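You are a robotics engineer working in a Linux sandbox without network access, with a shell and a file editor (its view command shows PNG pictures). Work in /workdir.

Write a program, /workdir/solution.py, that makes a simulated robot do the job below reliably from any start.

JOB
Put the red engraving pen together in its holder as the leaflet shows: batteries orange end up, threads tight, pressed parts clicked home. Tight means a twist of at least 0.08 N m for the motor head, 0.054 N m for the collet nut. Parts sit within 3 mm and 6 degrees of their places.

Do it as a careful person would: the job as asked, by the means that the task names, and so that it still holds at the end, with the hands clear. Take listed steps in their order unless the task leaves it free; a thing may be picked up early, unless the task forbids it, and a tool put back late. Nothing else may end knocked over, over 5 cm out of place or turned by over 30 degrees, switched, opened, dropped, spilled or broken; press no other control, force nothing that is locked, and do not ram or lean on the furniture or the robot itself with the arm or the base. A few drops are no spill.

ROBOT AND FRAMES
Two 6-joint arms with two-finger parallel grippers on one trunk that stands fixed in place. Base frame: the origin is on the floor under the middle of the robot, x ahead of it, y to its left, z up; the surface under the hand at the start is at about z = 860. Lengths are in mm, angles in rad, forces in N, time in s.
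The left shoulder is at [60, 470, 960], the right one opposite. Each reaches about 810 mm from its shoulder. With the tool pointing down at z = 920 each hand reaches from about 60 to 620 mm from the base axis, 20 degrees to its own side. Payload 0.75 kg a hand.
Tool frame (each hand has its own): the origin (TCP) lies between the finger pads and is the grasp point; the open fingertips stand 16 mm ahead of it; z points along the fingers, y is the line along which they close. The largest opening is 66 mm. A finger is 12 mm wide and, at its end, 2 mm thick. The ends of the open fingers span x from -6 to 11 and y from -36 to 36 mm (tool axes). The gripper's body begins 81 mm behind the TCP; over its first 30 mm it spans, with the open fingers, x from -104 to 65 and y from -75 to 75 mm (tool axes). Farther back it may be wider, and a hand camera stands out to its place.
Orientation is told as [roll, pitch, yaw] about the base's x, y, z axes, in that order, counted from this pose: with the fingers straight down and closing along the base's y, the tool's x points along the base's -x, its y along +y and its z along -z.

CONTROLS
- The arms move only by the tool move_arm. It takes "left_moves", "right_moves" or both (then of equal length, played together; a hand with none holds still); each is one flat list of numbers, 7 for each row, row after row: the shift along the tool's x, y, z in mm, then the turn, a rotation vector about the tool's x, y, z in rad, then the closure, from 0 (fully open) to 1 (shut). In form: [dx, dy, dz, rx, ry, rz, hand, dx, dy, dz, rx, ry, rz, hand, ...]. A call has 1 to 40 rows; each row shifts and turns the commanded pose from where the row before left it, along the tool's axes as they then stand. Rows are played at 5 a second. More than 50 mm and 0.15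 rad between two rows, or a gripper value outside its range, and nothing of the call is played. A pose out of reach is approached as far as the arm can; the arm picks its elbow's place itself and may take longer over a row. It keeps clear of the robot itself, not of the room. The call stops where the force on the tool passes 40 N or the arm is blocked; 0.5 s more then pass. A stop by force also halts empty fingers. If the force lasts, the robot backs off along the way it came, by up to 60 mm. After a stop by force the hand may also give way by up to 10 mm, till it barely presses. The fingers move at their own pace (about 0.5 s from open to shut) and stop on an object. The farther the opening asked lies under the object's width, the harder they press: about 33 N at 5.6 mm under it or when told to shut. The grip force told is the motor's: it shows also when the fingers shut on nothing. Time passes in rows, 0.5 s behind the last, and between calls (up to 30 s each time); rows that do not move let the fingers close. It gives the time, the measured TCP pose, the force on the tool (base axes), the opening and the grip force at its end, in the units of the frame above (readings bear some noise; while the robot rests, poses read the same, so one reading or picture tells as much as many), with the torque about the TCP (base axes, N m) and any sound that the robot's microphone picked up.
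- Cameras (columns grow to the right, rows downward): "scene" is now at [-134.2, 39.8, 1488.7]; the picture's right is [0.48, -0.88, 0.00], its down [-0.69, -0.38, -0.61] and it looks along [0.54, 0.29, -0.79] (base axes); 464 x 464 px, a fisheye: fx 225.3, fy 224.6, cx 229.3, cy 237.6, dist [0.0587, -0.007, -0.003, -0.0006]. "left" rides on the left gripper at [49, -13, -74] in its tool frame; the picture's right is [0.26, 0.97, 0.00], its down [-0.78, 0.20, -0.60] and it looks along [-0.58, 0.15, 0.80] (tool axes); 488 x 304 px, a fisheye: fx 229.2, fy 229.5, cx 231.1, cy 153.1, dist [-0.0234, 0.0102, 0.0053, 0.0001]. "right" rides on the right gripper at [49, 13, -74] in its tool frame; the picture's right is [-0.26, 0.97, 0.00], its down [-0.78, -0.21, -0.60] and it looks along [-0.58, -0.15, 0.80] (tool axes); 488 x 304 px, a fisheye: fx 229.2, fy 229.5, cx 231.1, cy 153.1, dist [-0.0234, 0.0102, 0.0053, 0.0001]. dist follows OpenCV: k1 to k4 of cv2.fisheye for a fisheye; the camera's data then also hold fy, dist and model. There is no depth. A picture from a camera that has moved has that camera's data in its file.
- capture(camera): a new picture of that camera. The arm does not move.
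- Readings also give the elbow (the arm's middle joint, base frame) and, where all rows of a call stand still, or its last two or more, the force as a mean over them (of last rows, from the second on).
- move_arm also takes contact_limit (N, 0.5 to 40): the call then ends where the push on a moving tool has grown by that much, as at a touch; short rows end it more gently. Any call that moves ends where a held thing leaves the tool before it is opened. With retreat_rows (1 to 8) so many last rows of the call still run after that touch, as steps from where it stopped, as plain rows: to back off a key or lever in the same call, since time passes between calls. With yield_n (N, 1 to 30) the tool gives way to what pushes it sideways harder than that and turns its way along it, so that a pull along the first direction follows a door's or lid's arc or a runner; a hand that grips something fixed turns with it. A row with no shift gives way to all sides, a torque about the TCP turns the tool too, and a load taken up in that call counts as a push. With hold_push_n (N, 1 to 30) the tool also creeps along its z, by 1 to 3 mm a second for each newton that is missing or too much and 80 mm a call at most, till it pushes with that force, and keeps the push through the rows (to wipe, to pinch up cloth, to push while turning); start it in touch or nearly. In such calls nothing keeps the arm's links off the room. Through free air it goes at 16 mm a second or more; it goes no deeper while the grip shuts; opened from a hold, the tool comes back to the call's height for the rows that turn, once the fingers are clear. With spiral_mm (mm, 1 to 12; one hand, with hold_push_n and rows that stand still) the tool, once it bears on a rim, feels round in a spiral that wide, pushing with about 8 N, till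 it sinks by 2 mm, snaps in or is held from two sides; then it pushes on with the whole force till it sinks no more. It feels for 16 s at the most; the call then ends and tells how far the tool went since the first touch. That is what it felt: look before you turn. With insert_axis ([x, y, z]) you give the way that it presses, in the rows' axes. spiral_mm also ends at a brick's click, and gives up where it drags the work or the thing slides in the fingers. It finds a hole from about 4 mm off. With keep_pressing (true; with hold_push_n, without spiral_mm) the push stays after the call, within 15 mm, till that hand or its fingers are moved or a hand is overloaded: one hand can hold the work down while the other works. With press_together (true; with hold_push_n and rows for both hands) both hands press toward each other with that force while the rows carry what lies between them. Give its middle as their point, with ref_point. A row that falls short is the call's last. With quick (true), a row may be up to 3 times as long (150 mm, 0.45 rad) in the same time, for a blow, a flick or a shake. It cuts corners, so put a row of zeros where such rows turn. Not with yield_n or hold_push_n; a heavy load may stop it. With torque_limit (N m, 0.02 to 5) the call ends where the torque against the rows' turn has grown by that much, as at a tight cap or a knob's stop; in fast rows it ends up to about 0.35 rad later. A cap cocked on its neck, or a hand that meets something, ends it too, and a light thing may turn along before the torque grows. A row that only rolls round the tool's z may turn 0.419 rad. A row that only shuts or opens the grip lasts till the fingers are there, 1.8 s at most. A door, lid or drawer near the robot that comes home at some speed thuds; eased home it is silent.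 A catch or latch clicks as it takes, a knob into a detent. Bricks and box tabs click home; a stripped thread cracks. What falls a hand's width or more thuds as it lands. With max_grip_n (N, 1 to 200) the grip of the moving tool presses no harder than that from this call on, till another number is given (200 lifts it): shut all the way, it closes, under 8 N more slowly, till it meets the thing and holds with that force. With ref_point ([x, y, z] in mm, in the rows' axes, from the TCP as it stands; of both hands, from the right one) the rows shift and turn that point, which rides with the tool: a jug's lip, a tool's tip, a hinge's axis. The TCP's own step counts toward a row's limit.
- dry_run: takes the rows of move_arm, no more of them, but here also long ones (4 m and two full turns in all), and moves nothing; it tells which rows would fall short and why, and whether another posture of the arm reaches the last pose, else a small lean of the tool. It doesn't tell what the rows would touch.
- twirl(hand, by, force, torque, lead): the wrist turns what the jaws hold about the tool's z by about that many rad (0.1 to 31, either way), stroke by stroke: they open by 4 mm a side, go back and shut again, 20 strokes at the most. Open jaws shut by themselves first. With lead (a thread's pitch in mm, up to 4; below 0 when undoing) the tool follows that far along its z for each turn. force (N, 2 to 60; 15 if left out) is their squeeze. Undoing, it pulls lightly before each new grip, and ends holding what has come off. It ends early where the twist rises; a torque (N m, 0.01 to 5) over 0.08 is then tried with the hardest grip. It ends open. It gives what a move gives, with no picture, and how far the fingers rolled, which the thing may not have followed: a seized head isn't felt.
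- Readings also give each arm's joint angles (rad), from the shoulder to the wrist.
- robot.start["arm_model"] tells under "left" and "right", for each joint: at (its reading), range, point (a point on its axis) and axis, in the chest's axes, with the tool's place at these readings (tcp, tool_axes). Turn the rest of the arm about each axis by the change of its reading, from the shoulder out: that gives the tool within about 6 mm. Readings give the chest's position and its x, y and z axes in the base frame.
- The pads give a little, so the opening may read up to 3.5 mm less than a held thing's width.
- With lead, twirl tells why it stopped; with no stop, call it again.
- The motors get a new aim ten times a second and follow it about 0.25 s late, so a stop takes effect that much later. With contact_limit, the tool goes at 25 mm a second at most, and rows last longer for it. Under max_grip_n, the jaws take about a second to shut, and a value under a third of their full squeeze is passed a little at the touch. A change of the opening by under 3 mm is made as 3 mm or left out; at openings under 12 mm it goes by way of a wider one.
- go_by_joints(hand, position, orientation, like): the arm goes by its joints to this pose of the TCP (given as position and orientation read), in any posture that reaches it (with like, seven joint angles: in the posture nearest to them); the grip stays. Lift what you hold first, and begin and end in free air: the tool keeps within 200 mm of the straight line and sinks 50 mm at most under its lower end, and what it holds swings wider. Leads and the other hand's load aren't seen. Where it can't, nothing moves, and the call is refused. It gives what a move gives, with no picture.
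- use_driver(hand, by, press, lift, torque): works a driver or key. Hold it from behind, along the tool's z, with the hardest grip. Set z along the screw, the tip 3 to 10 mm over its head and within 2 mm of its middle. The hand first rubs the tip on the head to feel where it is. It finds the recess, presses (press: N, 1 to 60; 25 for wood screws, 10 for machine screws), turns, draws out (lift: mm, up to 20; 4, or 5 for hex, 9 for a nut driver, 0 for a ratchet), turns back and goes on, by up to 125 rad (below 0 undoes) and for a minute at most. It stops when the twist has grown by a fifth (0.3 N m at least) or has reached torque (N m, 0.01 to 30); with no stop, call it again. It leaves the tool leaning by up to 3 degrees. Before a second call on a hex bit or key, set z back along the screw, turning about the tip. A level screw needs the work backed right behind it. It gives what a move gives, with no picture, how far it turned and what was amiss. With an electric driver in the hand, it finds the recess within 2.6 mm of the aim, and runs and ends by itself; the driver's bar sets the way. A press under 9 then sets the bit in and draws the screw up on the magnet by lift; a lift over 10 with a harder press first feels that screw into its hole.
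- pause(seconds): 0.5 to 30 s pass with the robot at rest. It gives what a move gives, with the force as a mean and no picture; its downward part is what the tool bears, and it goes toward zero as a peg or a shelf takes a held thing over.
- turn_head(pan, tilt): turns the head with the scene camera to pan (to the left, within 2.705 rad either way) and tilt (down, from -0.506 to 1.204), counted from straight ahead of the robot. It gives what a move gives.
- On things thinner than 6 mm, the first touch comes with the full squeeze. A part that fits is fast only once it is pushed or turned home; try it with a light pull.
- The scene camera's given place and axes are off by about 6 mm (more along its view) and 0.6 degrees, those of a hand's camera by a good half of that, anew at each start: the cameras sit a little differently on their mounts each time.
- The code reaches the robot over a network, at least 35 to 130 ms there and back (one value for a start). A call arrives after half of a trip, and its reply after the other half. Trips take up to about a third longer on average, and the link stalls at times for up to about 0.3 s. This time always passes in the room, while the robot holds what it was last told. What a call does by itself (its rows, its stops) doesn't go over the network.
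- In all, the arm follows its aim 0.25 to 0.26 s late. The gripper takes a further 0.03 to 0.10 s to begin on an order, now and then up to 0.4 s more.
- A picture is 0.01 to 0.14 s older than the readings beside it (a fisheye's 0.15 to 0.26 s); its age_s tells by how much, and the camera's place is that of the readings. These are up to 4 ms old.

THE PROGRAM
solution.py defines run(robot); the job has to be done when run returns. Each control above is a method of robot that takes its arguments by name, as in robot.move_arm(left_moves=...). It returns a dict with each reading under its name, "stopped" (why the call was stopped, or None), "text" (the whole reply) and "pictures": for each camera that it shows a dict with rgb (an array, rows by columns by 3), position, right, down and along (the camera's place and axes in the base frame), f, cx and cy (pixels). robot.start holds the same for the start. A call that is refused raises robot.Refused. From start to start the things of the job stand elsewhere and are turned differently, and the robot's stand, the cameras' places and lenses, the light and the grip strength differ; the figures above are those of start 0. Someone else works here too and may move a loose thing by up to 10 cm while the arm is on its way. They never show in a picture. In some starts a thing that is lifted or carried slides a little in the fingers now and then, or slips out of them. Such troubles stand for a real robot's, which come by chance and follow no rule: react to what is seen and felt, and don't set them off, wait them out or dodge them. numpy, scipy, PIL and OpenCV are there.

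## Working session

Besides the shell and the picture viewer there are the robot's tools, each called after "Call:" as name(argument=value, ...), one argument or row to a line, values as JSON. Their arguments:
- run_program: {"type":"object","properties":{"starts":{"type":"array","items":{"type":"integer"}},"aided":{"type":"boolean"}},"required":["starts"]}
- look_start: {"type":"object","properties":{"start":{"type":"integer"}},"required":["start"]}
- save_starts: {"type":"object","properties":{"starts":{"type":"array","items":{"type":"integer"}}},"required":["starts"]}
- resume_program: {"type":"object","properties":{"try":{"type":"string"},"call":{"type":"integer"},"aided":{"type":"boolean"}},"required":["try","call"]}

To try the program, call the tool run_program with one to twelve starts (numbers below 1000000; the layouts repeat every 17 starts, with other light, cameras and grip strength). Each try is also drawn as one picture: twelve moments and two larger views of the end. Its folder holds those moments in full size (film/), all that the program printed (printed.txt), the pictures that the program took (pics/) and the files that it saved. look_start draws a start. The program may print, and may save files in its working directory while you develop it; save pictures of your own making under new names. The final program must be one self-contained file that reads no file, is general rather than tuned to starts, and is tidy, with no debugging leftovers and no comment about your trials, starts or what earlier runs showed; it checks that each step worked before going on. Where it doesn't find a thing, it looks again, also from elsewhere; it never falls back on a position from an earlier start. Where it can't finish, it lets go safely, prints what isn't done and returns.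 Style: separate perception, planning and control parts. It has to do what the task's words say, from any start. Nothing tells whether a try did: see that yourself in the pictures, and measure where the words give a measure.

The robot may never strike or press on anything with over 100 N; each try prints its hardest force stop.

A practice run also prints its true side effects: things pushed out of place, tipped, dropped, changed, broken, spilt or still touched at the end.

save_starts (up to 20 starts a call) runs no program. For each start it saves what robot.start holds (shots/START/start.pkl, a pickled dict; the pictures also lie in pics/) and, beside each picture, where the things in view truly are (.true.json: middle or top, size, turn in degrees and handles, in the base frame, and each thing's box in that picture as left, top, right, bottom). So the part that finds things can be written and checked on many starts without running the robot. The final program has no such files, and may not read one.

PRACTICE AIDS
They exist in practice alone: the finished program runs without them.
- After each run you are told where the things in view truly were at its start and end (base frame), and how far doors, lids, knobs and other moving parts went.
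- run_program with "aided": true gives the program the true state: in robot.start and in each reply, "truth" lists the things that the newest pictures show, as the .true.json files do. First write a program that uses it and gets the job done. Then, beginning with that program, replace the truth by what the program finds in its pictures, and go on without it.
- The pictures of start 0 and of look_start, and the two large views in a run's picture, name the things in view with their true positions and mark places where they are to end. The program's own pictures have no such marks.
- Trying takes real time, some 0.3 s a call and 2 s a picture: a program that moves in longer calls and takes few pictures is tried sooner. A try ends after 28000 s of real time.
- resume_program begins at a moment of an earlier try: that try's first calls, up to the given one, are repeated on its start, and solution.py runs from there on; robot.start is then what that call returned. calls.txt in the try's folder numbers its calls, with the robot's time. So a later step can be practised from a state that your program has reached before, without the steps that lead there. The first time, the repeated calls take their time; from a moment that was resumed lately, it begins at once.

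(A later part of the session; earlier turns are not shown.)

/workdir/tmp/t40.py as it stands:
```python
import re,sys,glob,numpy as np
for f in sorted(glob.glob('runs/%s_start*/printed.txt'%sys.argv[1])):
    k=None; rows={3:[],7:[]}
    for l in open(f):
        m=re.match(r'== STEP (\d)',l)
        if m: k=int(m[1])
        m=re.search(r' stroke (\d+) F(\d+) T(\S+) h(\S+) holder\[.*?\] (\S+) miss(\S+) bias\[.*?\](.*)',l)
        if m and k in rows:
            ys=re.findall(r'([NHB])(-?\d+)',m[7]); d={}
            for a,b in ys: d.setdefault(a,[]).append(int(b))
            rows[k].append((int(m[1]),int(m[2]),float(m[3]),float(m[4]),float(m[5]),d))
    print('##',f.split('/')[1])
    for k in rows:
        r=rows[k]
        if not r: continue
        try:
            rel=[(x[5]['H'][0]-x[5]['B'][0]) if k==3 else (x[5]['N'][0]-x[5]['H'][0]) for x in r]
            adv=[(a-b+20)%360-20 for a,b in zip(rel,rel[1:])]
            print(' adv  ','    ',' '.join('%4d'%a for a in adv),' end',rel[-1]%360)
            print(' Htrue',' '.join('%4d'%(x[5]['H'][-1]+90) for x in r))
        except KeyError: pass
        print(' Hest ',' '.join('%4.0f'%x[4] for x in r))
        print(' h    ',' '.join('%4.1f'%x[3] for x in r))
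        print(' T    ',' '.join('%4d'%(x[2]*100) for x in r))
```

Call:
run_program(
  starts=[112,113,114,115,116,117,118,119,120,121,122,123],
  aided=true,
)

```text
start 112: the program ran to its end; ended at 1318 s after 910 calls; force stops 0; side effects: none; picture: runs/061_start112/film.png
truly, at the start (base frame, mm): battery barrel middle [383.0, 134.0, 917.0], turned -90.0 degrees; battery middle [383.0, 189.0, 891.0], turned -90.0 degrees; battery middle [328.0, 189.0, 891.0], turned -90.0 degrees; rubber grip sleeve middle [453.0, -101.0, 872.0], turned 88.0 degrees; motor head middle [380.0, -52.0, 902.0], turned -90.0 degrees; nose ring middle [275.0, 95.0, 873.0], turned -90.0 degrees; yellow-banded burr middle [295.0, -52.0, 893.0], turned -90.0 degrees; collet nut middle [271.0, 152.0, 877.0], turned -90.0 degrees; clear guard cap middle [345.0, -124.0, 879.0], turned -34.0 degrees; assembly holder middle [355.0, 40.0, 890.0], turned -90.0 degrees; pen parts board middle [335.0, 40.0, 872.0], turned -90.0 degrees; polishing cloth middle [335.0, 346.0, 861.0], its own corners [[236.0, 453.0, 861.0], [225.0, 259.0, 861.0], [422.0, 246.0, 862.0], [433.0, 440.0, 862.0]], 100% lying open; heart stencil middle [530.0, -135.0, 860.0], turned -94.0 degrees; leaf stencil middle [530.0, 135.0, 860.0], turned -92.0 degrees; diamond stencil middle [535.0, 0.0, 860.0], turned -88.0 degrees; engraving pen leaflet middle [332.0, -402.0, 993.0], turned -88.0 degrees
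truly, at the end (base frame, mm): battery barrel middle [355.0, 40.0, 929.0], turned 175.0 degrees; rubber grip sleeve middle [355.0, 40.0, 997.0], turned -25.0 degrees; motor head middle [355.0, 40.0, 1000.0], turned -66.0 degrees; nose ring middle [355.0, 40.0, 1016.0], turned -100.0 degrees; yellow-banded burr middle [355.0, 40.0, 1041.0], turned -109.0 degrees; collet nut middle [355.0, 40.0, 1029.0], turned -104.0 degrees; clear guard cap middle [355.0, 40.0, 1043.0], turned 89.0 degrees; engraving pen leaflet middle [332.0, -402.0, 993.0], turned -88.0 degrees; polishing cloth middle [335.0, 346.0, 861.0], its own corners [[236.0, 453.0, 861.0], [225.0, 259.0, 861.0], [422.0, 246.0, 862.0], [433.0, 440.0, 862.0]], 100% lying open; pen parts board middle [335.0, 40.0, 872.0], turned -90.0 degrees; silver polish tin lid middle [505.0, 350.0, 879.0], turned -90.0 degrees; assembly holder middle [355.0, 40.0, 890.0], turned -93.0 degrees; star stencil middle [535.0, -270.0, 860.0], turned -87.0 degrees; slate coaster middle [518.0, -440.0, 862.0], turned -92.0 degrees; leaf stencil middle [530.0, 135.0, 860.0], turned -92.0 degrees; heart stencil middle [530.0, -135.0, 860.0], turned -94.0 degrees
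truly, parts that move: top left drawer unit drawer slides from 0 (shut) to 475 (open) mm: 0 at the start, 0 to 0 on the way, 0 at the end; second left drawer unit drawer slides from 0 (shut) to 475 (open) mm: 0 at the start, 0 to 0 on the way, 0 at the end

start 113: the program ran to its end; ended at 1205 s after 791 calls; force stops 0; side effects: none; picture: runs/061_start113/film.png
truly, at the start (base frame, mm): battery barrel middle [483.0, 184.0, 917.0], turned -90.0 degrees; battery middle [483.0, 239.0, 891.0], turned -90.0 degrees; battery middle [428.0, 239.0, 891.0], turned -90.0 degrees; rubber grip sleeve middle [435.0, -41.0, 883.0], turned -43.0 degrees; motor head middle [480.0, -2.0, 902.0], turned -90.0 degrees; nose ring middle [375.0, 145.0, 873.0], turned -90.0 degrees; yellow-banded burr middle [395.0, -2.0, 893.0], turned -90.0 degrees; collet nut middle [371.0, 202.0, 877.0], turned -90.0 degrees; clear guard cap middle [554.0, -67.0, 870.0], turned -118.0 degrees; polishing cloth middle [435.0, 396.0, 861.0], its own corners [[336.0, 503.0, 861.0], [325.0, 309.0, 861.0], [522.0, 296.0, 862.0], [533.0, 490.0, 862.0]], 100% lying open; pen parts board middle [435.0, 90.0, 872.0], turned -90.0 degrees; assembly holder middle [455.0, 90.0, 890.0], turned -90.0 degrees; silver polish tin lid middle [605.0, 400.0, 879.0], turned -90.0 degrees; silver polish tin middle [605.0, 400.0, 870.0], turned -90.0 degrees; engraving pen leaflet middle [430.0, -366.0, 993.0], turned -94.0 degrees; leaf stencil middle [630.0, 185.0, 860.0], turned -92.0 degrees
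truly, at the end (base frame, mm): battery barrel middle [454.0, 90.0, 929.0], turned 173.0 degrees; rubber grip sleeve middle [454.0, 90.0, 997.0], turned -82.0 degrees; motor head middle [454.0, 90.0, 1000.0], turned -138.0 degrees; nose ring middle [454.0, 90.0, 1016.0], turned -76.0 degrees; collet nut middle [454.0, 90.0, 1029.0], turned -99.0 degrees; clear guard cap middle [454.0, 90.0, 1043.0], turned 146.0 degrees; engraving pen leaflet middle [430.0, -366.0, 993.0], turned -94.0 degrees; polishing cloth middle [435.0, 396.0, 861.0], its own corners [[336.0, 503.0, 861.0], [325.0, 309.0, 861.0], [522.0, 296.0, 862.0], [533.0, 490.0, 862.0]], 100% lying open; pen parts board middle [435.0, 90.0, 872.0], turned -90.0 degrees; assembly holder middle [454.0, 90.0, 890.0], turned -94.0 degrees; silver polish tin lid middle [605.0, 400.0, 879.0], turned -90.0 degrees; silver polish tin middle [605.0, 400.0, 870.0], turned -90.0 degrees
truly, parts that move: top left drawer unit drawer slides from 0 (shut) to 475 (open) mm: 0 at the start, 0 to 0 on the way, 0 at the end; second left drawer unit drawer slides from 0 (shut) to 475 (open) mm: 0 at the start, 0 to 0 on the way, 0 at the end

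start 114: the program ran to its end; ended at 1299 s after 842 calls; force stops 0; side effects: none; picture: runs/061_start114/film.png
truly, at the start (base frame, mm): battery barrel middle [433.0, 184.0, 917.0], turned -90.0 degrees; battery middle [433.0, 239.0, 891.0], turned -90.0 degrees; battery middle [378.0, 239.0, 891.0], turned -90.0 degrees; rubber grip sleeve middle [459.0, -76.0, 883.0], turned 148.0 degrees; motor head middle [430.0, -2.0, 902.0], turned -90.0 degrees; nose ring middle [325.0, 145.0, 873.0], turned -90.0 degrees; yellow-banded burr middle [345.0, -2.0, 893.0], turned -90.0 degrees; collet nut middle [321.0, 202.0, 877.0], turned -90.0 degrees; clear guard cap middle [306.0, -81.0, 878.0], turned 45.0 degrees; pen parts board middle [385.0, 90.0, 872.0], turned -90.0 degrees; assembly holder middle [405.0, 90.0, 890.0], turned -90.0 degrees; polishing cloth middle [385.0, 396.0, 861.0], its own corners [[286.0, 503.0, 861.0], [275.0, 309.0, 861.0], [472.0, 296.0, 862.0], [483.0, 490.0, 862.0]], 100% lying open; silver polish tin lid middle [555.0, 400.0, 879.0], turned -90.0 degrees; leaf stencil middle [580.0, 185.0, 860.0], turned -92.0 degrees; engraving pen leaflet middle [364.0, -347.0, 993.0], turned -90.0 degrees; silver polish tin middle [555.0, 400.0, 870.0], turned -90.0 degrees
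truly, at the end (base frame, mm): battery barrel middle [404.0, 90.0, 929.0], turned 175.0 degrees; rubber grip sleeve middle [404.0, 90.0, 997.0], turned 149.0 degrees; motor head middle [404.0, 90.0, 1000.0], turned -65.0 degrees; nose ring middle [404.0, 90.0, 1016.0], turned -158.0 degrees; yellow-banded burr middle [404.0, 90.0, 1041.0], turned -105.0 degrees; collet nut middle [404.0, 90.0, 1029.0], turned -62.0 degrees; clear guard cap middle [404.0, 90.0, 1043.0], turned 149.0 degrees; engraving pen leaflet middle [364.0, -347.0, 993.0], turned -90.0 degrees; polishing cloth middle [385.0, 396.0, 861.0], its own corners [[286.0, 503.0, 861.0], [275.0, 309.0, 861.0], [472.0, 296.0, 862.0], [483.0, 490.0, 862.0]], 100% lying open; pen parts board middle [385.0, 90.0, 872.0], turned -90.0 degrees; assembly holder middle [404.0, 90.0, 890.0], turned -93.0 degrees; silver polish tin lid middle [555.0, 400.0, 879.0], turned -90.0 degrees; slate coaster middle [568.0, -390.0, 862.0], turned -92.0 degrees; star stencil middle [585.0, -220.0, 860.0], turned -87.0 degrees; leaf stencil middle [580.0, 185.0, 860.0], turned -92.0 degrees
truly, parts that move: top left drawer unit drawer slides from 0 (shut) to 475 (open) mm: 0 at the start, 0 to 0 on the way, 0 at the end; second left drawer unit drawer slides from 0 (shut) to 475 (open) mm: 0 at the start, 0 to 0 on the way, 0 at the end

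start 115: the program ran to its end; ended at 1406 s after 996 calls; force stops 0; side effects: none; picture: runs/061_start115/film.png
truly, at the start (base frame, mm): battery barrel middle [383.0, 34.0, 917.0], turned -90.0 degrees; battery middle [383.0, 89.0, 891.0], turned -90.0 degrees; battery middle [328.0, 89.0, 891.0], turned -90.0 degrees; rubber grip sleeve middle [456.0, -201.0, 872.0], turned 97.0 degrees; motor head middle [380.0, -152.0, 902.0], turned -90.0 degrees; nose ring middle [275.0, -5.0, 873.0], turned -90.0 degrees; yellow-banded burr middle [295.0, -152.0, 893.0], turned -90.0 degrees; collet nut middle [271.0, 52.0, 877.0], turned -90.0 degrees; clear guard cap middle [321.0, -233.0, 878.0], turned -53.0 degrees; pen parts board middle [335.0, -60.0, 872.0], turned -90.0 degrees; assembly holder middle [355.0, -60.0, 890.0], turned -90.0 degrees; heart stencil middle [530.0, -235.0, 860.0], turned -94.0 degrees; polishing cloth middle [335.0, 246.0, 861.0], its own corners [[236.0, 353.0, 861.0], [225.0, 159.0, 861.0], [422.0, 146.0, 862.0], [433.0, 340.0, 862.0]], 100% lying open; engraving pen leaflet middle [322.0, -509.0, 993.0], turned -90.0 degrees; star stencil middle [535.0, -370.0, 860.0], turned -87.0 degrees; diamond stencil middle [535.0, -100.0, 860.0], turned -88.0 degrees
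truly, at the end (base frame, mm): battery barrel middle [354.0, -60.0, 929.0], turned -95.0 degrees; rubber grip sleeve middle [354.0, -59.0, 997.0], turned 65.0 degrees; motor head middle [354.0, -60.0, 1000.0], turned -56.0 degrees; nose ring middle [354.0, -60.0, 1016.0], turned -88.0 degrees; collet nut middle [354.0, -60.0, 1029.0], turned -112.0 degrees; clear guard cap middle [354.0, -60.0, 1043.0], turned -35.0 degrees; polishing cloth middle [335.0, 246.0, 861.0], its own corners [[236.0, 353.0, 861.0], [225.0, 159.0, 861.0], [422.0, 146.0, 862.0], [433.0, 340.0, 862.0]], 100% lying open; engraving pen leaflet middle [322.0, -509.0, 993.0], turned -90.0 degrees; assembly holder middle [354.0, -60.0, 890.0], turned -93.0 degrees; silver polish tin lid middle [505.0, 250.0, 879.0], turned -90.0 degrees; silver polish tin middle [505.0, 250.0, 870.0], turned -90.0 degrees; pen parts board middle [335.0, -60.0, 872.0], turned -90.0 degrees; heart stencil middle [530.0, -235.0, 860.0], turned -94.0 degrees; star stencil middle [535.0, -370.0, 860.0], turned -87.0 degrees; diamond stencil middle [535.0, -100.0, 860.0], turned -88.0 degrees; slate coaster middle [518.0, -540.0, 862.0], turned -92.0 degrees
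truly, parts that move: top left drawer unit drawer slides from 0 (shut) to 475 (open) mm: 0 at the start, 0 to 0 on the way, 0 at the end; second left drawer unit drawer slides from 0 (shut) to 475 (open) mm: 0 at the start, 0 to 0 on the way, 0 at the end

start 116: the program ran to its end; ended at 1263 s after 838 calls; force stops 0; side effects: none; picture: runs/061_start116/film.png
truly, at the start (base frame, mm): battery barrel middle [433.0, 134.0, 917.0], turned -90.0 degrees; battery middle [433.0, 189.0, 891.0], turned -90.0 degrees; battery middle [378.0, 189.0, 891.0], turned -90.0 degrees; rubber grip sleeve middle [316.0, -91.0, 883.0], turned 90.0 degrees; motor head middle [430.0, -52.0, 902.0], turned -90.0 degrees; nose ring middle [325.0, 95.0, 873.0], turned -90.0 degrees; collet nut middle [321.0, 152.0, 877.0], turned -90.0 degrees; clear guard cap middle [302.0, -131.0, 879.0], turned -97.0 degrees; pen parts board middle [385.0, 40.0, 872.0], turned -90.0 degrees; assembly holder middle [405.0, 40.0, 890.0], turned -90.0 degrees; engraving pen leaflet middle [387.0, -384.0, 993.0], turned -90.0 degrees; polishing cloth middle [385.0, 346.0, 861.0], its own corners [[286.0, 453.0, 861.0], [275.0, 259.0, 861.0], [472.0, 246.0, 862.0], [483.0, 440.0, 862.0]], 100% lying open; heart stencil middle [580.0, -135.0, 860.0], turned -94.0 degrees; diamond stencil middle [585.0, 0.0, 860.0], turned -88.0 degrees; star stencil middle [585.0, -270.0, 860.0], turned -87.0 degrees; leaf stencil middle [580.0, 135.0, 860.0], turned -92.0 degrees
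truly, at the end (base frame, mm): battery barrel middle [406.0, 43.0, 929.0], turned -111.0 degrees; rubber grip sleeve middle [406.0, 43.0, 997.0], turned 129.0 degrees; motor head middle [406.0, 43.0, 1000.0], turned -83.0 degrees; nose ring middle [406.0, 43.0, 1016.0], turned -96.0 degrees; yellow-banded burr middle [406.0, 43.0, 1041.0], turned -114.0 degrees; collet nut middle [406.0, 43.0, 1029.0], turned -121.0 degrees; clear guard cap middle [406.0, 43.0, 1043.0], turned 138.0 degrees; engraving pen leaflet middle [387.0, -384.0, 993.0], turned -90.0 degrees; polishing cloth middle [385.0, 346.0, 861.0], its own corners [[286.0, 453.0, 861.0], [275.0, 259.0, 861.0], [472.0, 246.0, 862.0], [483.0, 440.0, 862.0]], 100% lying open; pen parts board middle [385.0, 40.0, 872.0], turned -90.0 degrees; assembly holder middle [406.0, 43.0, 890.0], turned -109.0 degrees; silver polish tin lid middle [555.0, 350.0, 879.0], turned -90.0 degrees; silver polish tin middle [555.0, 350.0, 870.0], turned -90.0 degrees; star stencil middle [585.0, -270.0, 860.0], turned -87.0 degrees; slate coaster middle [568.0, -440.0, 862.0], turned -92.0 degrees
truly, parts that move: top left drawer unit drawer slides from 0 (shut) to 475 (open) mm: 0 at the start, 0 to 0 on the way, 0 at the end; second left drawer unit drawer slides from 0 (shut) to 475 (open) mm: 0 at the start, 0 to 0 on the way, 0 at the end

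start 117: the program ran to its end; ended at 1299 s after 864 calls; force stops 0; side effects: none; picture: runs/061_start117/film.png
truly, at the start (base frame, mm): battery barrel middle [483.0, 84.0, 917.0], turned -90.0 degrees; battery middle [483.0, 139.0, 891.0], turned -90.0 degrees; battery middle [428.0, 139.0, 891.0], turned -90.0 degrees; rubber grip sleeve middle [351.0, -168.0, 883.0], turned -92.0 degrees; motor head middle [480.0, -102.0, 902.0], turned -90.0 degrees; nose ring middle [375.0, 45.0, 873.0], turned -90.0 degrees; collet nut middle [371.0, 102.0, 877.0], turned -90.0 degrees; clear guard cap middle [313.0, -177.0, 870.0], turned -117.0 degrees; pen parts board middle [435.0, -10.0, 872.0], turned -90.0 degrees; assembly holder middle [455.0, -10.0, 890.0], turned -90.0 degrees; engraving pen leaflet middle [425.0, -461.0, 993.0], turned -86.0 degrees; polishing cloth middle [435.0, 296.0, 861.0], its own corners [[336.0, 403.0, 861.0], [325.0, 209.0, 861.0], [522.0, 196.0, 862.0], [533.0, 390.0, 862.0]], 100% lying open; heart stencil middle [630.0, -185.0, 860.0], turned -94.0 degrees; leaf stencil middle [630.0, 85.0, 860.0], turned -92.0 degrees; diamond stencil middle [635.0, -50.0, 860.0], turned -88.0 degrees; star stencil middle [635.0, -320.0, 860.0], turned -87.0 degrees
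truly, at the end (base frame, mm): battery barrel middle [455.0, -10.0, 929.0], turned -93.0 degrees; rubber grip sleeve middle [455.0, -10.0, 997.0], turned -87.0 degrees; motor head middle [455.0, -10.0, 1000.0], turned -65.0 degrees; nose ring middle [455.0, -10.0, 1016.0], turned -98.0 degrees; collet nut middle [455.0, -10.0, 1029.0], turned -120.0 degrees; clear guard cap middle [455.0, -10.0, 1043.0], turned -134.0 degrees; engraving pen leaflet middle [425.0, -461.0, 993.0], turned -86.0 degrees; polishing cloth middle [435.0, 296.0, 861.0], its own corners [[336.0, 403.0, 861.0], [325.0, 209.0, 861.0], [522.0, 196.0, 862.0], [533.0, 390.0, 862.0]], 100% lying open; assembly holder middle [455.0, -10.0, 890.0], turned -90.0 degrees; silver polish tin lid middle [605.0, 300.0, 879.0], turned -90.0 degrees; pen parts board middle [435.0, -10.0, 872.0], turned -90.0 degrees; silver polish tin middle [605.0, 300.0, 870.0], turned -90.0 degrees
truly, parts that move: top left drawer unit drawer slides from 0 (shut) to 475 (open) mm: 0 at the start, 0 to 0 on the way, 0 at the end; second left drawer unit drawer slides from 0 (shut) to 475 (open) mm: 0 at the start, 0 to 0 on the way, 0 at the end

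start 118: the program ran to its end; ended at 1208 s after 838 calls; force stops 0; side effects: none; picture: runs/061_start118/film.png
truly, at the start (base frame, mm): battery barrel middle [433.0, 84.0, 917.0], turned -90.0 degrees; battery middle [433.0, 139.0, 891.0], turned -90.0 degrees; battery middle [378.0, 139.0, 891.0], turned -90.0 degrees; rubber grip sleeve middle [268.0, -189.0, 872.0], turned 106.0 degrees; motor head middle [430.0, -102.0, 902.0], turned -90.0 degrees; nose ring middle [325.0, 45.0, 873.0], turned -90.0 degrees; yellow-banded burr middle [345.0, -102.0, 893.0], turned -90.0 degrees; collet nut middle [321.0, 102.0, 877.0], turned -90.0 degrees; clear guard cap middle [302.0, -141.0, 879.0], turned -89.0 degrees; assembly holder middle [405.0, -10.0, 890.0], turned -90.0 degrees; pen parts board middle [385.0, -10.0, 872.0], turned -90.0 degrees; polishing cloth middle [385.0, 296.0, 861.0], its own corners [[286.0, 403.0, 861.0], [275.0, 209.0, 861.0], [472.0, 196.0, 862.0], [483.0, 390.0, 862.0]], 100% lying open; engraving pen leaflet middle [387.0, -430.0, 993.0], turned -91.0 degrees; leaf stencil middle [580.0, 85.0, 860.0], turned -92.0 degrees; diamond stencil middle [585.0, -50.0, 860.0], turned -88.0 degrees; heart stencil middle [580.0, -185.0, 860.0], turned -94.0 degrees
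truly, at the end (base frame, mm): battery barrel middle [405.0, -10.0, 929.0], turned 177.0 degrees; rubber grip sleeve middle [406.0, -11.0, 997.0], turned -105.0 degrees; motor head middle [405.0, -10.0, 1000.0], turned -65.0 degrees; nose ring middle [405.0, -10.0, 1016.0], turned -100.0 degrees; yellow-banded burr middle [405.0, -10.0, 1041.0], turned -92.0 degrees; collet nut middle [405.0, -10.0, 1029.0], turned -81.0 degrees; clear guard cap middle [405.0, -10.0, 1043.0], turned 85.0 degrees; engraving pen leaflet middle [387.0, -430.0, 993.0], turned -91.0 degrees; polishing cloth middle [385.0, 296.0, 861.0], its own corners [[286.0, 403.0, 861.0], [275.0, 209.0, 861.0], [472.0, 196.0, 862.0], [483.0, 390.0, 862.0]], 100% lying open; silver polish tin lid middle [555.0, 300.0, 879.0], turned -90.0 degrees; pen parts board middle [385.0, -10.0, 872.0], turned -90.0 degrees; silver polish tin middle [555.0, 300.0, 870.0], turned -90.0 degrees; assembly holder middle [405.0, -10.0, 890.0], turned -91.0 degrees; star stencil middle [585.0, -320.0, 860.0], turned -87.0 degrees; heart stencil middle [580.0, -185.0, 860.0], turned -94.0 degrees
truly, parts that move: top left drawer unit drawer slides from 0 (shut) to 475 (open) mm: 0 at the start, 0 to 0 on the way, 0 at the end; second left drawer unit drawer slides from 0 (shut) to 475 (open) mm: 0 at the start, 0 to 0 on the way, 0 at the end

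start 119: the program ran to its end; ended at 1170 s after 825 calls; force stops 0; side effects: none; picture: runs/061_start119/film.png
truly, at the start (base frame, mm): battery barrel middle [383.0, 134.0, 917.0], turned -90.0 degrees; battery middle [383.0, 189.0, 891.0], turned -90.0 degrees; battery middle [328.0, 189.0, 891.0], turned -90.0 degrees; rubber grip sleeve middle [441.0, -130.0, 874.0], turned 178.0 degrees; motor head middle [380.0, -52.0, 902.0], turned -90.0 degrees; nose ring middle [275.0, 95.0, 873.0], turned -90.0 degrees; yellow-banded burr middle [295.0, -52.0, 893.0], turned -90.0 degrees; collet nut middle [271.0, 152.0, 877.0], turned -90.0 degrees; clear guard cap middle [248.0, -95.0, 879.0], turned -172.0 degrees; pen parts board middle [335.0, 40.0, 872.0], turned -90.0 degrees; assembly holder middle [355.0, 40.0, 890.0], turned -90.0 degrees; polishing cloth middle [335.0, 346.0, 861.0], its own corners [[236.0, 453.0, 861.0], [225.0, 259.0, 861.0], [422.0, 246.0, 862.0], [433.0, 440.0, 862.0]], 100% lying open; engraving pen leaflet middle [320.0, -372.0, 993.0], turned -91.0 degrees; leaf stencil middle [530.0, 135.0, 860.0], turned -92.0 degrees; silver polish tin lid middle [505.0, 350.0, 879.0], turned -90.0 degrees; silver polish tin middle [505.0, 350.0, 870.0], turned -90.0 degrees
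truly, at the end (base frame, mm): battery barrel middle [354.0, 42.0, 929.0], turned -98.0 degrees; rubber grip sleeve middle [354.0, 41.0, 997.0], turned -71.0 degrees; motor head middle [354.0, 42.0, 1000.0], turned -48.0 degrees; nose ring middle [354.0, 42.0, 1016.0], turned -87.0 degrees; collet nut middle [354.0, 42.0, 1029.0], turned -86.0 degrees; clear guard cap middle [354.0, 42.0, 1043.0], turned -123.0 degrees; engraving pen leaflet middle [320.0, -372.0, 993.0], turned -91.0 degrees; polishing cloth middle [335.0, 346.0, 861.0], its own corners [[236.0, 453.0, 861.0], [225.0, 259.0, 861.0], [422.0, 246.0, 862.0], [433.0, 440.0, 862.0]], 100% lying open; pen parts board middle [335.0, 40.0, 872.0], turned -90.0 degrees; silver polish tin lid middle [505.0, 350.0, 879.0], turned -90.0 degrees; assembly holder middle [354.0, 42.0, 890.0], turned -95.0 degrees; silver polish tin middle [505.0, 350.0, 870.0], turned -90.0 degrees; star stencil middle [535.0, -270.0, 860.0], turned -87.0 degrees; slate coaster middle [518.0, -440.0, 862.0], turned -92.0 degrees; heart stencil middle [530.0, -135.0, 860.0], turned -94.0 degrees; leaf stencil middle [530.0, 135.0, 860.0], turned -92.0 degrees
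truly, parts that move: top left drawer unit drawer slides from 0 (shut) to 475 (open) mm: 0 at the start, 0 to 0 on the way, 0 at the end

start 120: the program ran to its end; ended at 1183 s after 820 calls; force stops 0; side effects: none; picture: runs/061_start120/film.png
truly, at the start (base frame, mm): battery barrel middle [483.0, 84.0, 917.0], turned -90.0 degrees; battery middle [483.0, 139.0, 891.0], turned -90.0 degrees; battery middle [428.0, 139.0, 891.0], turned -90.0 degrees; rubber grip sleeve middle [438.0, -166.0, 883.0], turned 30.0 degrees; motor head middle [480.0, -102.0, 902.0], turned -90.0 degrees; nose ring middle [375.0, 45.0, 873.0], turned -90.0 degrees; collet nut middle [371.0, 102.0, 877.0], turned -90.0 degrees; clear guard cap middle [322.0, -226.0, 870.0], turned 78.0 degrees; pen parts board middle [435.0, -10.0, 872.0], turned -90.0 degrees; assembly holder middle [455.0, -10.0, 890.0], turned -90.0 degrees; polishing cloth middle [435.0, 296.0, 861.0], its own corners [[336.0, 403.0, 861.0], [325.0, 209.0, 861.0], [522.0, 196.0, 862.0], [533.0, 390.0, 862.0]], 100% lying open; engraving pen leaflet middle [443.0, -425.0, 993.0], turned -90.0 degrees; glass tile middle [625.0, -775.0, 862.0], turned -92.0 degrees; wooden coaster middle [620.0, -630.0, 862.0], turned -87.0 degrees; leaf stencil middle [630.0, 85.0, 860.0], turned -92.0 degrees; red turn button middle [663.0, -885.0, 894.0], turned to -0.0 degrees (shut 0.0, open 90.0)
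truly, at the end (base frame, mm): battery barrel middle [455.0, -10.0, 929.0], turned 173.0 degrees; rubber grip sleeve middle [455.0, -10.0, 997.0], turned 108.0 degrees; motor head middle [455.0, -10.0, 1000.0], turned -57.0 degrees; nose ring middle [455.0, -10.0, 1016.0], turned -106.0 degrees; collet nut middle [455.0, -10.0, 1029.0], turned -94.0 degrees; clear guard cap middle [455.0, -10.0, 1043.0], turned -165.0 degrees; engraving pen leaflet middle [443.0, -425.0, 993.0], turned -90.0 degrees; polishing cloth middle [435.0, 296.0, 861.0], its own corners [[336.0, 403.0, 861.0], [325.0, 209.0, 861.0], [522.0, 196.0, 862.0], [533.0, 390.0, 862.0]], 100% lying open; assembly holder middle [455.0, -10.0, 890.0], turned -94.0 degrees; pen parts board middle [435.0, -10.0, 872.0], turned -90.0 degrees; silver polish tin lid middle [605.0, 300.0, 879.0], turned -90.0 degrees
truly, parts that move: red turn button turns from 0 (shut) to 90 (open) degrees: -0 at the start, -0 to -0 on the way, -0 at the end; top left drawer unit drawer slides from 0 (shut) to 475 (open) mm: 0 at the start, 0 to 0 on the way, 0 at the end; second left drawer unit drawer slides from 0 (shut) to 475 (open) mm: 0 at the start, 0 to 0 on the way, 0 at the end

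start 121: the program ran to its end; ended at 1230 s after 832 calls; force stops 0; side effects: none; picture: runs/061_start121/film.png
truly, at the start (base frame, mm): battery barrel middle [383.0, 84.0, 917.0], turned -90.0 degrees; battery middle [383.0, 139.0, 891.0], turned -90.0 degrees; battery middle [328.0, 139.0, 891.0], turned -90.0 degrees; rubber grip sleeve middle [358.0, -163.0, 883.0], turned 168.0 degrees; motor head middle [380.0, -102.0, 902.0], turned -90.0 degrees; nose ring middle [275.0, 45.0, 873.0], turned -90.0 degrees; yellow-banded burr middle [295.0, -102.0, 893.0], turned -90.0 degrees; collet nut middle [271.0, 102.0, 877.0], turned -90.0 degrees; clear guard cap middle [214.0, -155.0, 870.0], turned -163.0 degrees; pen parts board middle [335.0, -10.0, 872.0], turned -90.0 degrees; assembly holder middle [355.0, -10.0, 890.0], turned -90.0 degrees; polishing cloth middle [335.0, 296.0, 861.0], its own corners [[236.0, 403.0, 861.0], [225.0, 209.0, 861.0], [422.0, 196.0, 862.0], [433.0, 390.0, 862.0]], 100% lying open; engraving pen leaflet middle [343.0, -415.0, 993.0], turned -89.0 degrees; leaf stencil middle [530.0, 85.0, 860.0], turned -92.0 degrees; heart stencil middle [530.0, -185.0, 860.0], turned -94.0 degrees; diamond stencil middle [535.0, -50.0, 860.0], turned -88.0 degrees
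truly, at the end (base frame, mm): battery barrel middle [355.0, -10.0, 929.0], turned 177.0 degrees; rubber grip sleeve middle [356.0, -10.0, 997.0], turned -159.0 degrees; motor head middle [355.0, -10.0, 1000.0], turned -44.0 degrees; nose ring middle [355.0, -10.0, 1016.0], turned -91.0 degrees; collet nut middle [355.0, -10.0, 1029.0], turned -100.0 degrees; clear guard cap middle [355.0, -10.0, 1043.0], turned 10.0 degrees; engraving pen leaflet middle [343.0, -415.0, 993.0], turned -89.0 degrees; polishing cloth middle [335.0, 296.0, 861.0], its own corners [[236.0, 403.0, 861.0], [225.0, 209.0, 861.0], [422.0, 196.0, 862.0], [433.0, 390.0, 862.0]], 100% lying open; silver polish tin lid middle [505.0, 300.0, 879.0], turned -90.0 degrees; silver polish tin middle [505.0, 300.0, 870.0], turned -90.0 degrees; pen parts board middle [335.0, -10.0, 872.0], turned -90.0 degrees; star stencil middle [535.0, -320.0, 860.0], turned -87.0 degrees; assembly holder middle [355.0, -10.0, 890.0], turned -91.0 degrees; heart stencil middle [530.0, -185.0, 860.0], turned -94.0 degrees; slate coaster middle [518.0, -490.0, 862.0], turned -92.0 degrees; leaf stencil middle [530.0, 85.0, 860.0], turned -92.0 degrees
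truly, parts that move: top left drawer unit drawer slides from 0 (shut) to 475 (open) mm: 0 at the start, 0 to 0 on the way, 0 at the end; second left drawer unit drawer slides from 0 (shut) to 475 (open) mm: 0 at the start, 0 to 0 on the way, 0 at the end

start 122: the program ran to its end; ended at 1306 s after 908 calls; force stops 0; side effects: none; picture: runs/061_start122/film.png
truly, at the start (base frame, mm): battery barrel middle [483.0, 134.0, 917.0], turned -90.0 degrees; battery middle [483.0, 189.0, 891.0], turned -90.0 degrees; battery middle [428.0, 189.0, 891.0], turned -90.0 degrees; rubber grip sleeve middle [357.0, -128.0, 883.0], turned 121.0 degrees; motor head middle [480.0, -52.0, 902.0], turned -90.0 degrees; nose ring middle [375.0, 95.0, 873.0], turned -90.0 degrees; collet nut middle [371.0, 152.0, 877.0], turned -90.0 degrees; clear guard cap middle [443.0, -98.0, 879.0], turned 99.0 degrees; assembly holder middle [455.0, 40.0, 890.0], turned -90.0 degrees; pen parts board middle [435.0, 40.0, 872.0], turned -90.0 degrees; engraving pen leaflet middle [449.0, -411.0, 993.0], turned -90.0 degrees; polishing cloth middle [435.0, 346.0, 861.0], its own corners [[336.0, 453.0, 861.0], [325.0, 259.0, 861.0], [522.0, 246.0, 862.0], [533.0, 440.0, 862.0]], 100% lying open; heart stencil middle [630.0, -135.0, 860.0], turned -94.0 degrees; diamond stencil middle [635.0, 0.0, 860.0], turned -88.0 degrees; leaf stencil middle [630.0, 135.0, 860.0], turned -92.0 degrees
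truly, at the end (base frame, mm): battery barrel middle [461.0, 42.0, 929.0], turned 163.0 degrees; rubber grip sleeve middle [461.0, 43.0, 997.0], turned 116.0 degrees; motor head middle [461.0, 42.0, 1000.0], turned -78.0 degrees; nose ring middle [461.0, 42.0, 1016.0], turned -109.0 degrees; yellow-banded burr middle [461.0, 42.0, 1041.0], turned -99.0 degrees; collet nut middle [461.0, 42.0, 1029.0], turned -116.0 degrees; clear guard cap middle [461.0, 42.0, 1043.0], turned -123.0 degrees; engraving pen leaflet middle [449.0, -411.0, 993.0], turned -90.0 degrees; polishing cloth middle [435.0, 346.0, 861.0], its own corners [[336.0, 453.0, 861.0], [325.0, 259.0, 861.0], [522.0, 246.0, 862.0], [533.0, 440.0, 862.0]], 100% lying open; pen parts board middle [435.0, 40.0, 872.0], turned -90.0 degrees; assembly holder middle [461.0, 42.0, 890.0], turned -104.0 degrees; silver polish tin lid middle [605.0, 350.0, 879.0], turned -90.0 degrees; silver polish tin middle [605.0, 350.0, 870.0], turned -90.0 degrees
truly, parts that move: top left drawer unit drawer slides from 0 (shut) to 475 (open) mm: 0 at the start, 0 to 0 on the way, 0 at the end; second left drawer unit drawer slides from 0 (shut) to 475 (open) mm: 0 at the start, 0 to 0 on the way, 0 at the end

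start 123: the program ran to its end; ended at 1148 s after 788 calls; force stops 0; side effects: none; picture: runs/061_start123/film.png
truly, at the start (base frame, mm): battery barrel middle [383.0, 34.0, 917.0], turned -90.0 degrees; battery middle [383.0, 89.0, 891.0], turned -90.0 degrees; battery middle [328.0, 89.0, 891.0], turned -90.0 degrees; rubber grip sleeve middle [454.0, -198.0, 874.0], turned 161.0 degrees; motor head middle [380.0, -152.0, 902.0], turned -90.0 degrees; nose ring middle [275.0, -5.0, 873.0], turned -90.0 degrees; yellow-banded burr middle [295.0, -152.0, 893.0], turned -90.0 degrees; collet nut middle [271.0, 52.0, 877.0], turned -90.0 degrees; clear guard cap middle [205.0, -236.0, 869.0], turned 58.0 degrees; pen parts board middle [335.0, -60.0, 872.0], turned -90.0 degrees; assembly holder middle [355.0, -60.0, 890.0], turned -90.0 degrees; polishing cloth middle [335.0, 246.0, 861.0], its own corners [[236.0, 353.0, 861.0], [225.0, 159.0, 861.0], [422.0, 146.0, 862.0], [433.0, 340.0, 862.0]], 100% lying open; leaf stencil middle [530.0, 35.0, 860.0], turned -92.0 degrees; engraving pen leaflet middle [335.0, -470.0, 993.0], turned -93.0 degrees; silver polish tin lid middle [505.0, 250.0, 879.0], turned -90.0 degrees; heart stencil middle [530.0, -235.0, 860.0], turned -94.0 degrees
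truly, at the end (base frame, mm): battery barrel middle [355.0, -60.0, 929.0], turned -92.0 degrees; rubber grip sleeve middle [355.0, -59.0, 997.0], turned -116.0 degrees; motor head middle [355.0, -60.0, 1000.0], turned -51.0 degrees; nose ring middle [355.0, -60.0, 1016.0], turned -92.0 degrees; collet nut middle [355.0, -60.0, 1029.0], turned -93.0 degrees; clear guard cap middle [355.0, -60.0, 1043.0], turned 146.0 degrees; engraving pen leaflet middle [335.0, -470.0, 993.0], turned -93.0 degrees; polishing cloth middle [335.0, 246.0, 861.0], its own corners [[236.0, 353.0, 861.0], [225.0, 159.0, 861.0], [422.0, 146.0, 862.0], [433.0, 340.0, 862.0]], 100% lying open; assembly holder middle [355.0, -60.0, 890.0], turned -91.0 degrees; silver polish tin lid middle [505.0, 250.0, 879.0], turned -90.0 degrees; silver polish tin middle [505.0, 250.0, 870.0], turned -90.0 degrees; pen parts board middle [335.0, -60.0, 872.0], turned -90.0 degrees; heart stencil middle [530.0, -235.0, 860.0], turned -94.0 degrees; star stencil middle [535.0, -370.0, 860.0], turned -87.0 degrees; diamond stencil middle [535.0, -100.0, 860.0], turned -88.0 degrees; slate coaster middle [518.0, -540.0, 862.0], turned -92.0 degrees
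truly, parts that move: top left drawer unit drawer slides from 0 (shut) to 475 (open) mm: 0 at the start, 0 to 0 on the way, 0 at the end; second left drawer unit drawer slides from 0 (shut) to 475 (open) mm: 0 at the start, 0 to 0 on the way, 0 at the end
```

```bash
cd /workdir; for s in 112 113 114 115 116 117 118 119 120 121 122 123; do echo $s; ./pt 61_$s; done; python tmp/t40.py 061 2>&1 | cut -c1-220 | head -60
```

```text
112
  s5:  TROUBLE 505 approach the nose ring is not where it was
  snaps 5 6 8, refused 0, END calls 910 t=1318 real 1728
113
  s: 67-67 glance NO VIEW (np.float64(-69.9281467781554), 20, 150)
  s0: 67-73 take_stock STOCK missed ['burr'] faint ['burr']
  snaps 5 6 8, refused 0, END calls 791 t=1205 real 1606
114
  s5:  TROUBLE 488 approach the nose ring is not where it was
  snaps 5 6 8, refused 0, END calls 842 t=1299 real 1666
115
  s0: 211-225 take_stock STOCK missed ['holder'] faint ['holder']
  snaps 5 6 8, refused 0, END calls 996 t=1406 real 1829
116
  snaps 5 6 8, refused 0, END calls 838 t=1262 real 1671
117
  s7:  TROUBLE 650 stroke the hand strays as it turns the collet nut
  s7:  TROUBLE 678 stroke the hand strays as it turns the collet nut
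  snaps 5 6 8, refused 0, END calls 864 t=1299 real 1670
118
  s0: 59-75 take_stock STOCK missed ['holder'] faint ['holder'] cpu4
  snaps 5 6 8, refused 0, END calls 838 t=1208 real 1614
119
  snaps 5 6 8, refused 1, END calls 824 t=1170 real 1629
120
  snaps 5 6 8, refused 0, END calls 820 t=1183 real 1601
121
  snaps 5 6 8, refused 0, END calls 832 t=1230 real 1681
122
  s2: 179-231 take_stock STOCK missed ['cap'] faint [] cpu19
  s4:  ![455 move_arm] stopped in row 10 (left hand): the held thing left the tool; the commanded pose is now the measured one
  s4:  TROUBLE 455 take a move of the left arm went wrong (stopped in row 10 (left hand): the held thing left the tool; the commanded po
  s4:  TROUBLE 487 approach something seems to have been moved
  s4: 489-498 take_stock STOCK missed ['burr'] faint ['burr']
  snaps 5 6 8, refused 1, END calls 907 t=1306 real 1710
123
  snaps 5 6 8, refused 1, END calls 787 t=1148 real 1579
## 061_start112
 adv         100  100   98   99   99   99   99   98  100   77    4    1   10    0    0  end 119
 Htrue    0    0    0    0    0    0    0    0    0    0    0    0    0    0   -1   -2
 Hest    -0   -0   -0   -0   -0   -0   -0   -0   -0   -0   -0   -0   -0   -0   -1   -2
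 h     90.7 90.2 89.7 89.1 88.8 88.2 87.9 87.5 86.9 86.4 86.4 86.2 86.1 86.0 86.2 86.1
 T       15   13   18   16   17   15   13   11   16   17   24   18   19   36   20   15
 adv          96   92   91   88   90   90   88   92   90   91   70    0    0    1  end 322
 Htrue   -2   -2   -2   -2   -2   -2   -2   -2   -2   -2   -2   -2   -2   -2   -3
 Hest    -1   -0    0    0   -1   -1   -0   -1   -1   -0   -1   -1   -1   -2   -3
 h     55.6 55.3 55.1 55.0 54.7 54.5 54.3 54.2 54.0 53.9 53.6 53.5 53.6 53.5 53.5
 T       16   18   15   16   16   14   16   15   15    8   18   25   24   30   23
## 061_start113
 adv          98   99  100  100   99  100  100   98  100   78    2    0    8  end 49
 Htrue    0    0    0    0    0    0    0    0    0    0    0    0    0   -4
 Hest    -0   -0   -0   -0   -0   -0   -0   -0   -0   -0   -0   -0   -0   -4
 h     90.6 90.2 89.6 89.2 88.5 88.3 87.8 87.4 86.8 86.4 85.8 85.7 85.8 85.7
 T       12   -1    9   10   10   13   11    9   10   14   14   12   16   10
 adv          98   98   98  101  103   96   99   99  102   85    0    0    0    0  end 39
 Htrue   -4   -4   -4   -4   -4   -4   -4   -4   -4   -4   -4   -4   -4   -4   -4
 Hest    -3   -4   -4   -4   -4   -3   -4   -3   -4   -4   -4   -4   -4   -4   -5
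 h     55.6 55.4 55.1 55.0 54.8 54.5 54.5 54.2 53.9 53.7 53.6 53.5 53.4 53.4 53.5
 T       13   11    6    9   11   13   10    8   10    9   23   19   20   23   23
## 061_start114
 adv          99   99   98   99   99  100   98  100  100   83    3    2    3    0    0  end 120
 Htrue    0    0    0    0    0    0    0    0    0    0    0    0   -1   -2   -2   -2
 Hest    -0   -0   -0   -0   -0   -0   -0   -0   -0   -0   -0   -0   -1   -2   -2   -3
 h     90.9 90.2 89.8 89.3 88.7 88.4 87.9 87.3 86.9 86.5 86.1 86.1 86.2 86.0 86.0 85.9
 T       15    9   18   14   10   15   13   14   13   13   26   21   19   28   31   17
 adv          92   96   97  100  102  100   93   97  101   92    7    0    0  end 3
 Htrue   -2   -3   -3   -3   -3   -3   -3   -3   -3   -3   -3   -3   -3   -3
 Hest    -2   -3   -3   -3   -4   -4   -3   -3   -3   -3   -4   -3   -3   -3
 h     55.5 55.4 55.1 54.9 54.6 54.4 54.2 54.1 53.8 53.5 53.4 53.3 53.2 53.3
 T       13   12   13   12    9   14   14   14   12   11   21   23   20   20
## 061_start115
 adv         101  100  101  101  100  101   99  101  101   66    1    1    9   -1    0  end 40
 Htrue    0    0    0    0    0    0    0    0    0    0    0    0    0    0    0   -1
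 Hest    -1   -1   -1   -1   -0   -1   -1   -0   -1   -0   -1   -1   -1   -1   -1   -2
 h     91.1 90.7 90.4 89.8 88.9 88.5 88.1 87.6 87.4 87.0 86.6 86.7 86.6 86.6 86.5 86.4
 T        7   21   17   15   17   20   19   18   17   19   18   23   22   27   30   25
 adv          97   99  100  101   99   92   90   91   90   90   37   -1    1  end 303
 Htrue   -1   -1   -1   -1   -1   -1   -1   -1   -1   -1   -1   -1   -1   -3
 Hest    -1   -3   -1   -1   -1   -2   -4   -3   -3   -5   -5   -7   -5   -6
 h     55.4 55.1 54.9 54.8 54.5 54.3 54.2 54.0 53.8 53.6 53.5 53.3 53.4 53.4
 T       10   13   16   15   13   16   14   13   15   15   16   23   23   37
## 061_start116
 adv          98   98   98   99   98   99  101   98   98   84    5    0    3    3  end 29
 Htrue    0    0    0    0    0    0    0    0    0    0    0    0    0    0  -12
 Hest    -0    0    0   -0    0   -0   -0    0   -0   -0   -0   -0   -0   -0  -12
 h     91.4 91.0 90.6 89.8 89.6 89.0 88.7 88.0 87.4 87.3 87.0 86.6 86.5 86.5 86.5
 T       14   14   14   14   13    9   11   12    8    8   23   19   18   19   41
 adv          91   98   98  101  103   95   97   99  102   97    0    0    0  end 321
 Htrue  -12  -12  -12  -12  -12  -12  -12  -12  -13  -13  -13  -13  -15  -19
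 Hest   -13  -13  -14  -14  -14  -14  -14  -14  -14  -14  -14  -14  -15  -18
 h     55.4 55.3 55.1 54.9 54.6 54.4 54.3 54.1 53.9 53.6 53.4 53.5 53.5 53.4
 T       11   18   12   15   12   14   12   11   12   11   23   20   22   41
## 061_start117
 adv          97   99   99  100   97  100   98  100   98   82    3    0   10    0    0  end 28
 Htrue    0    0    0    0    0    0    0    0    0    0    0    0    0    0    0    0
 Hest    -2   -2   -2   -2   -2   -2   -2   -2   -2   -2   -2   -2   -2   -2   -2   -2
 h     90.8 90.3 89.9 89.3 88.9 88.4 87.9 87.5 87.1 86.5 86.3 86.1 86.2 86.1 86.3 86.1
```

```bash
cd /workdir && ./pr 61_117 170 | sed -n '/STEP 7/,/STEP 8/p' | tail -32; ./pr 61_115 150 | sed -n '1,/STEP 0/p' | cut -c1-150
```

```text
 TROUBLE 650 stroke the hand strays as it turns the collet nut
652-652 strokes right t45 h88 75
658-660 look collet 0.61 r:0.57/0.61[-0.2 0.1 -0.2] mv0.2/0.1 rel[0. 0. 55.2] lean0.1
661-665 align [0.5 0.2 0.8]
665-669 sink [1.2 0.7 0.2]
669-675 stroke 14 F13 T0.18 h55.1 holder[-0.1 0. ] -0.1 miss6.5 bias[-0.2 0.3 3.6] N23 H-63 B-91 H-90
 TROUBLE 678 stroke the hand strays as it turns the collet nut
680-680 strokes right t45 h88 75
686-688 look collet 0.62 r:0.58/0.62[0.2 0.4 0. ] mv0.3/0.2 rel[-0. 0.1 54.9] lean0.2
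689-692 align [-0.1 0.8 1.1]
692-695 sink [0.7 0.7 3.2]
696-696 align [-0.2 0.1 -0. ]
696-698 sink [-0.8 1. 0. ]
698-704 stroke 14 F13 T0.13 h54.8 holder[-0.1 -0.2] -2.6 miss3.4 bias[0. -0. -1.6] N-129 H-64 B-92 H-90 TIGHT
704-710 stroke 14 F12 T0.13 h54.7 holder[0.1 -0.1] -3.9 miss2.8 bias[-0.3 0. -1.2] N158 H-65 B-93 H-90
710-716 stroke 14 F13 T0.14 h54.5 holder[0. -0.2] -4.4 miss1.7 bias[-0.4 0.1 -0.7] N81 H-65 B-93 H-90
716-722 stroke 14 F12 T0.10 h54.4 holder[-0.1 0.1] -2.8 miss2.1 bias[-0.6 -0. -0.3] N5 H-65 B-93 H-90
722-728 stroke 14 F14 T0.10 h54.2 holder[0.2 -0.1] -4.7 miss0.7 bias[-0.6 0. -0. ] N-66 H-65 B-93 H-90
728-734 stroke 14 F13 T0.09 h54.1 holder[0.1 -0.2] -5.7 miss1.3 bias[-0.4 -0.2 0.3] N-143 H-65 B-93 H-90
734-740 stroke 14 F12 T0.15 h53.9 holder[0. -0.1] -5.0 miss1.1 bias[-0.1 -0.3 0.6] N142 H-65 B-93 H-90
740-746 stroke 14 F13 T0.13 h53.7 holder[0.1 -0.2] -4.6 miss0.5 bias[0.1 -0.4 0.7] N70 H-65 B-93 H-90
746-752 stroke 14 F13 T0.10 h53.7 holder[-0.1 -0.2] -3.7 miss1.5 bias[-0.1 -0.3 0.7] N-8 H-66 B-94 H-90
752-758 stroke 14 F12 T0.11 h53.5 holder[-0.4 -0.3] -2.9 miss1.2 bias[-0.1 -0.6 0.6] N-84 H-65 B-93 H-90
758-764 stroke 14 F14 T0.16 h53.4 holder[-0.1 -0.3] -3.4 miss0.7 bias[-0.2 -0.6 0.8] N-121 H-66 B-94 H-90
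764-770 stroke 14 F16 T0.19 h53.4 holder[-0.3 -0.3] -3.1 miss1.0 bias[0.1 -0.5 0.9] N-121 H-66 B-94 H-90
770-776 stroke 14 F15 T0.22 h53.4 holder[-0.1 -0.3] -3.5 miss0.5 bias[-0. -0.6 0.8] N-120 H-65 B-93 H-90
776-782 stroke 14 F16 T0.16 h53.3 holder[0.1 -0. ] -4.7 miss0.5 bias[0.1 -0.8 0.9] N-121 H-66 B-94 H-90
782-788 stroke 14 F15 T0.20 h53.4 holder[-0.1 -0.3] -4.5 miss0.9 bias[0.2 -0.8 1.2] N-121 H-66 B-94 H-90
788-794 stroke 30 F27 T0.26 h53.4 holder[-0.1 -0.3] -3.6 miss0.7 bias[0.2 -0.7 1.2] N-121 H-66 B-94 H-90
796-799 look collet 0.48 l:0.39/0.23[1. -1. -0.6] r:0.54/0.56[0.2 -0.4 0.1] mv0.1/0.1 rel[-0. 0. 53.3] lean0.1
 TRUE collet nu [455.0, -10.0] y-121 t0 z[1021.0, 1036.0]; assembly [455.0, -10.0] y-90 t0 z[869.0, 911.0];
== STEP 8 cap call 799 t=1217 real 1583
0-0 find_furniture [319.3 -60.6] [311.4 -507.9] cpu6
4-6 glance l ok 0.60 d272 t16 h-68
6-9 glance l ok 0.55 d265 t25 h-89
9-13 glance l ok 0.64 d225 t25 h-34
13-15 glance l ok 0.58 d265 t25 h-68
15-19 glance l ok 0.58 d225 t25 h-88
20-24 glance r ok 0.60 d279 t15 h54
24-28 glance r ok 0.61 d219 t35 h25
28-36 glance r ok 0.57 d215 t24 h76
36-42 glance r ok 0.50 d259 t16 h48
42-47 glance r ok 0.57 d222 t24 h13
47-47 find sleeve 0.25 edge 0.34 rel[122.3 -140.1 12.9] t90 h-168 cpu9
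47-55 glance r unlocked 0.03 d171 t5 h-7 cpu4
55-61 glance r ok 0.58 d227 t26 h6
61-61 find sleeve 0.22 edge 0.19 rel[118.2 -141.7 14.4] t91 h-175
61-72 glance l ok 0.56 d268 t15 h-58
72-75 glance l ok 0.60 d265 t25 h-31
75-81 glance r ok 0.57 d268 t4 h40
81-85 glance r ok 0.56 d220 t25 h13
85-85 find sleeve 0.17 edge 0.19 rel[-95.3 -237.4 12.9] t90 h180 cpu6
85-90 glance r unlocked 0.09 d190 t15 h8
90-95 glance r ok 0.41 d188 t15 h57
95-95 find sleeve 0.00 edge 0.04 rel[-95.3 -237.4 12.9] t90 h180
95-97 glance l ok 0.56 d265 t25 h-69
97-100 glance l ok 0.60 d224 t25 h-50
100-105 glance r ok 0.52 d261 t15 h46
105-111 glance r ok 0.57 d222 t26 h15
111-111 find sleeve 0.13 edge 0.16 rel[144.8 -137.7 12.9] t90 h-168 cpu6
111-119 glance r unlocked 0.09 d194 t5 h-6
119-124 glance r ok 0.60 d263 t25 h5
124-124 find sleeve 0.20 edge 0.17 rel[127.7 -142.1 9.2] t8 h128
124-126 glance l ok 0.60 d265 t6 h-65
126-131 glance l ok 0.64 d219 t25 h-33
131-135 glance r ok 0.61 d258 t5 h49
135-138 glance r ok 0.58 d226 t25 h30
138-138 find sleeve 0.15 edge 0.15 rel[-157.7 -204.8 12.9] t90 h-168 cpu5
138-142 glance r ok 0.36 d166 t6 h26
142-145 glance r unlocked 0.04 d165 t5 h101
145-145 find sleeve 0.00 edge 0.02 rel[-157.7 -204.8 12.9] t90 h-168
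145-147 glance l ok 0.62 d266 t5 h-76
147-149 glance l ok 0.59 d216 t24 h-44
149-153 glance r ok 0.56 d259 t5 h68
153-155 glance r ok 0.53 d222 t26 h33
155-155 find sleeve 0.15 edge 0.13 rel[127.8 254.9 14. ] t0 h-138 cpu5
155-157 glance l unlocked 0.03 d169 t5 h-74
157-160 glance l unlocked 0.04 d168 t5 h-0
160-160 find sleeve 0.00 edge 0.02 rel[127.8 254.9 14. ] t0 h-138
160-163 glance l ok 0.60 d263 t6 h-48
163-167 glance l ok 0.63 d226 t25 h-13
167-173 glance r ok 0.61 d265 t6 h50
173-176 glance r ok 0.60 d228 t14 h15
176-176 find sleeve 0.14 edge 0.08 rel[107.3 -135.1 14. ] t0 h-21 cpu6
176-181 glance r ok 0.37 d169 t5 h-17
181-186 glance r ok 0.54 d217 t14 h6
186-186 find sleeve 0.50 edge 0.57 rel[120.8 -140.1 12.2] t89 h-173
186-186 find cap 0.24 edge 0.22 rel[-15.2 -172.5 19. ] t90 h36 cpu11
186-191 glance r ok 0.47 d192 t15 h4
191-200 glance r ok 0.40 d260 t15 h52
200-200 find cap 0.23 edge 0.27 rel[-14.6 -172.7 18.3] t90 h37
200-202 glance l ok 0.50 d263 t25 h-100
202-211 glance r ok 0.44 d220 t25 h25
211-211 orient -0.19 0.58 0.63 -0.12 h37 t90
== STEP 0 barrel call 211 t=297 real 555
```

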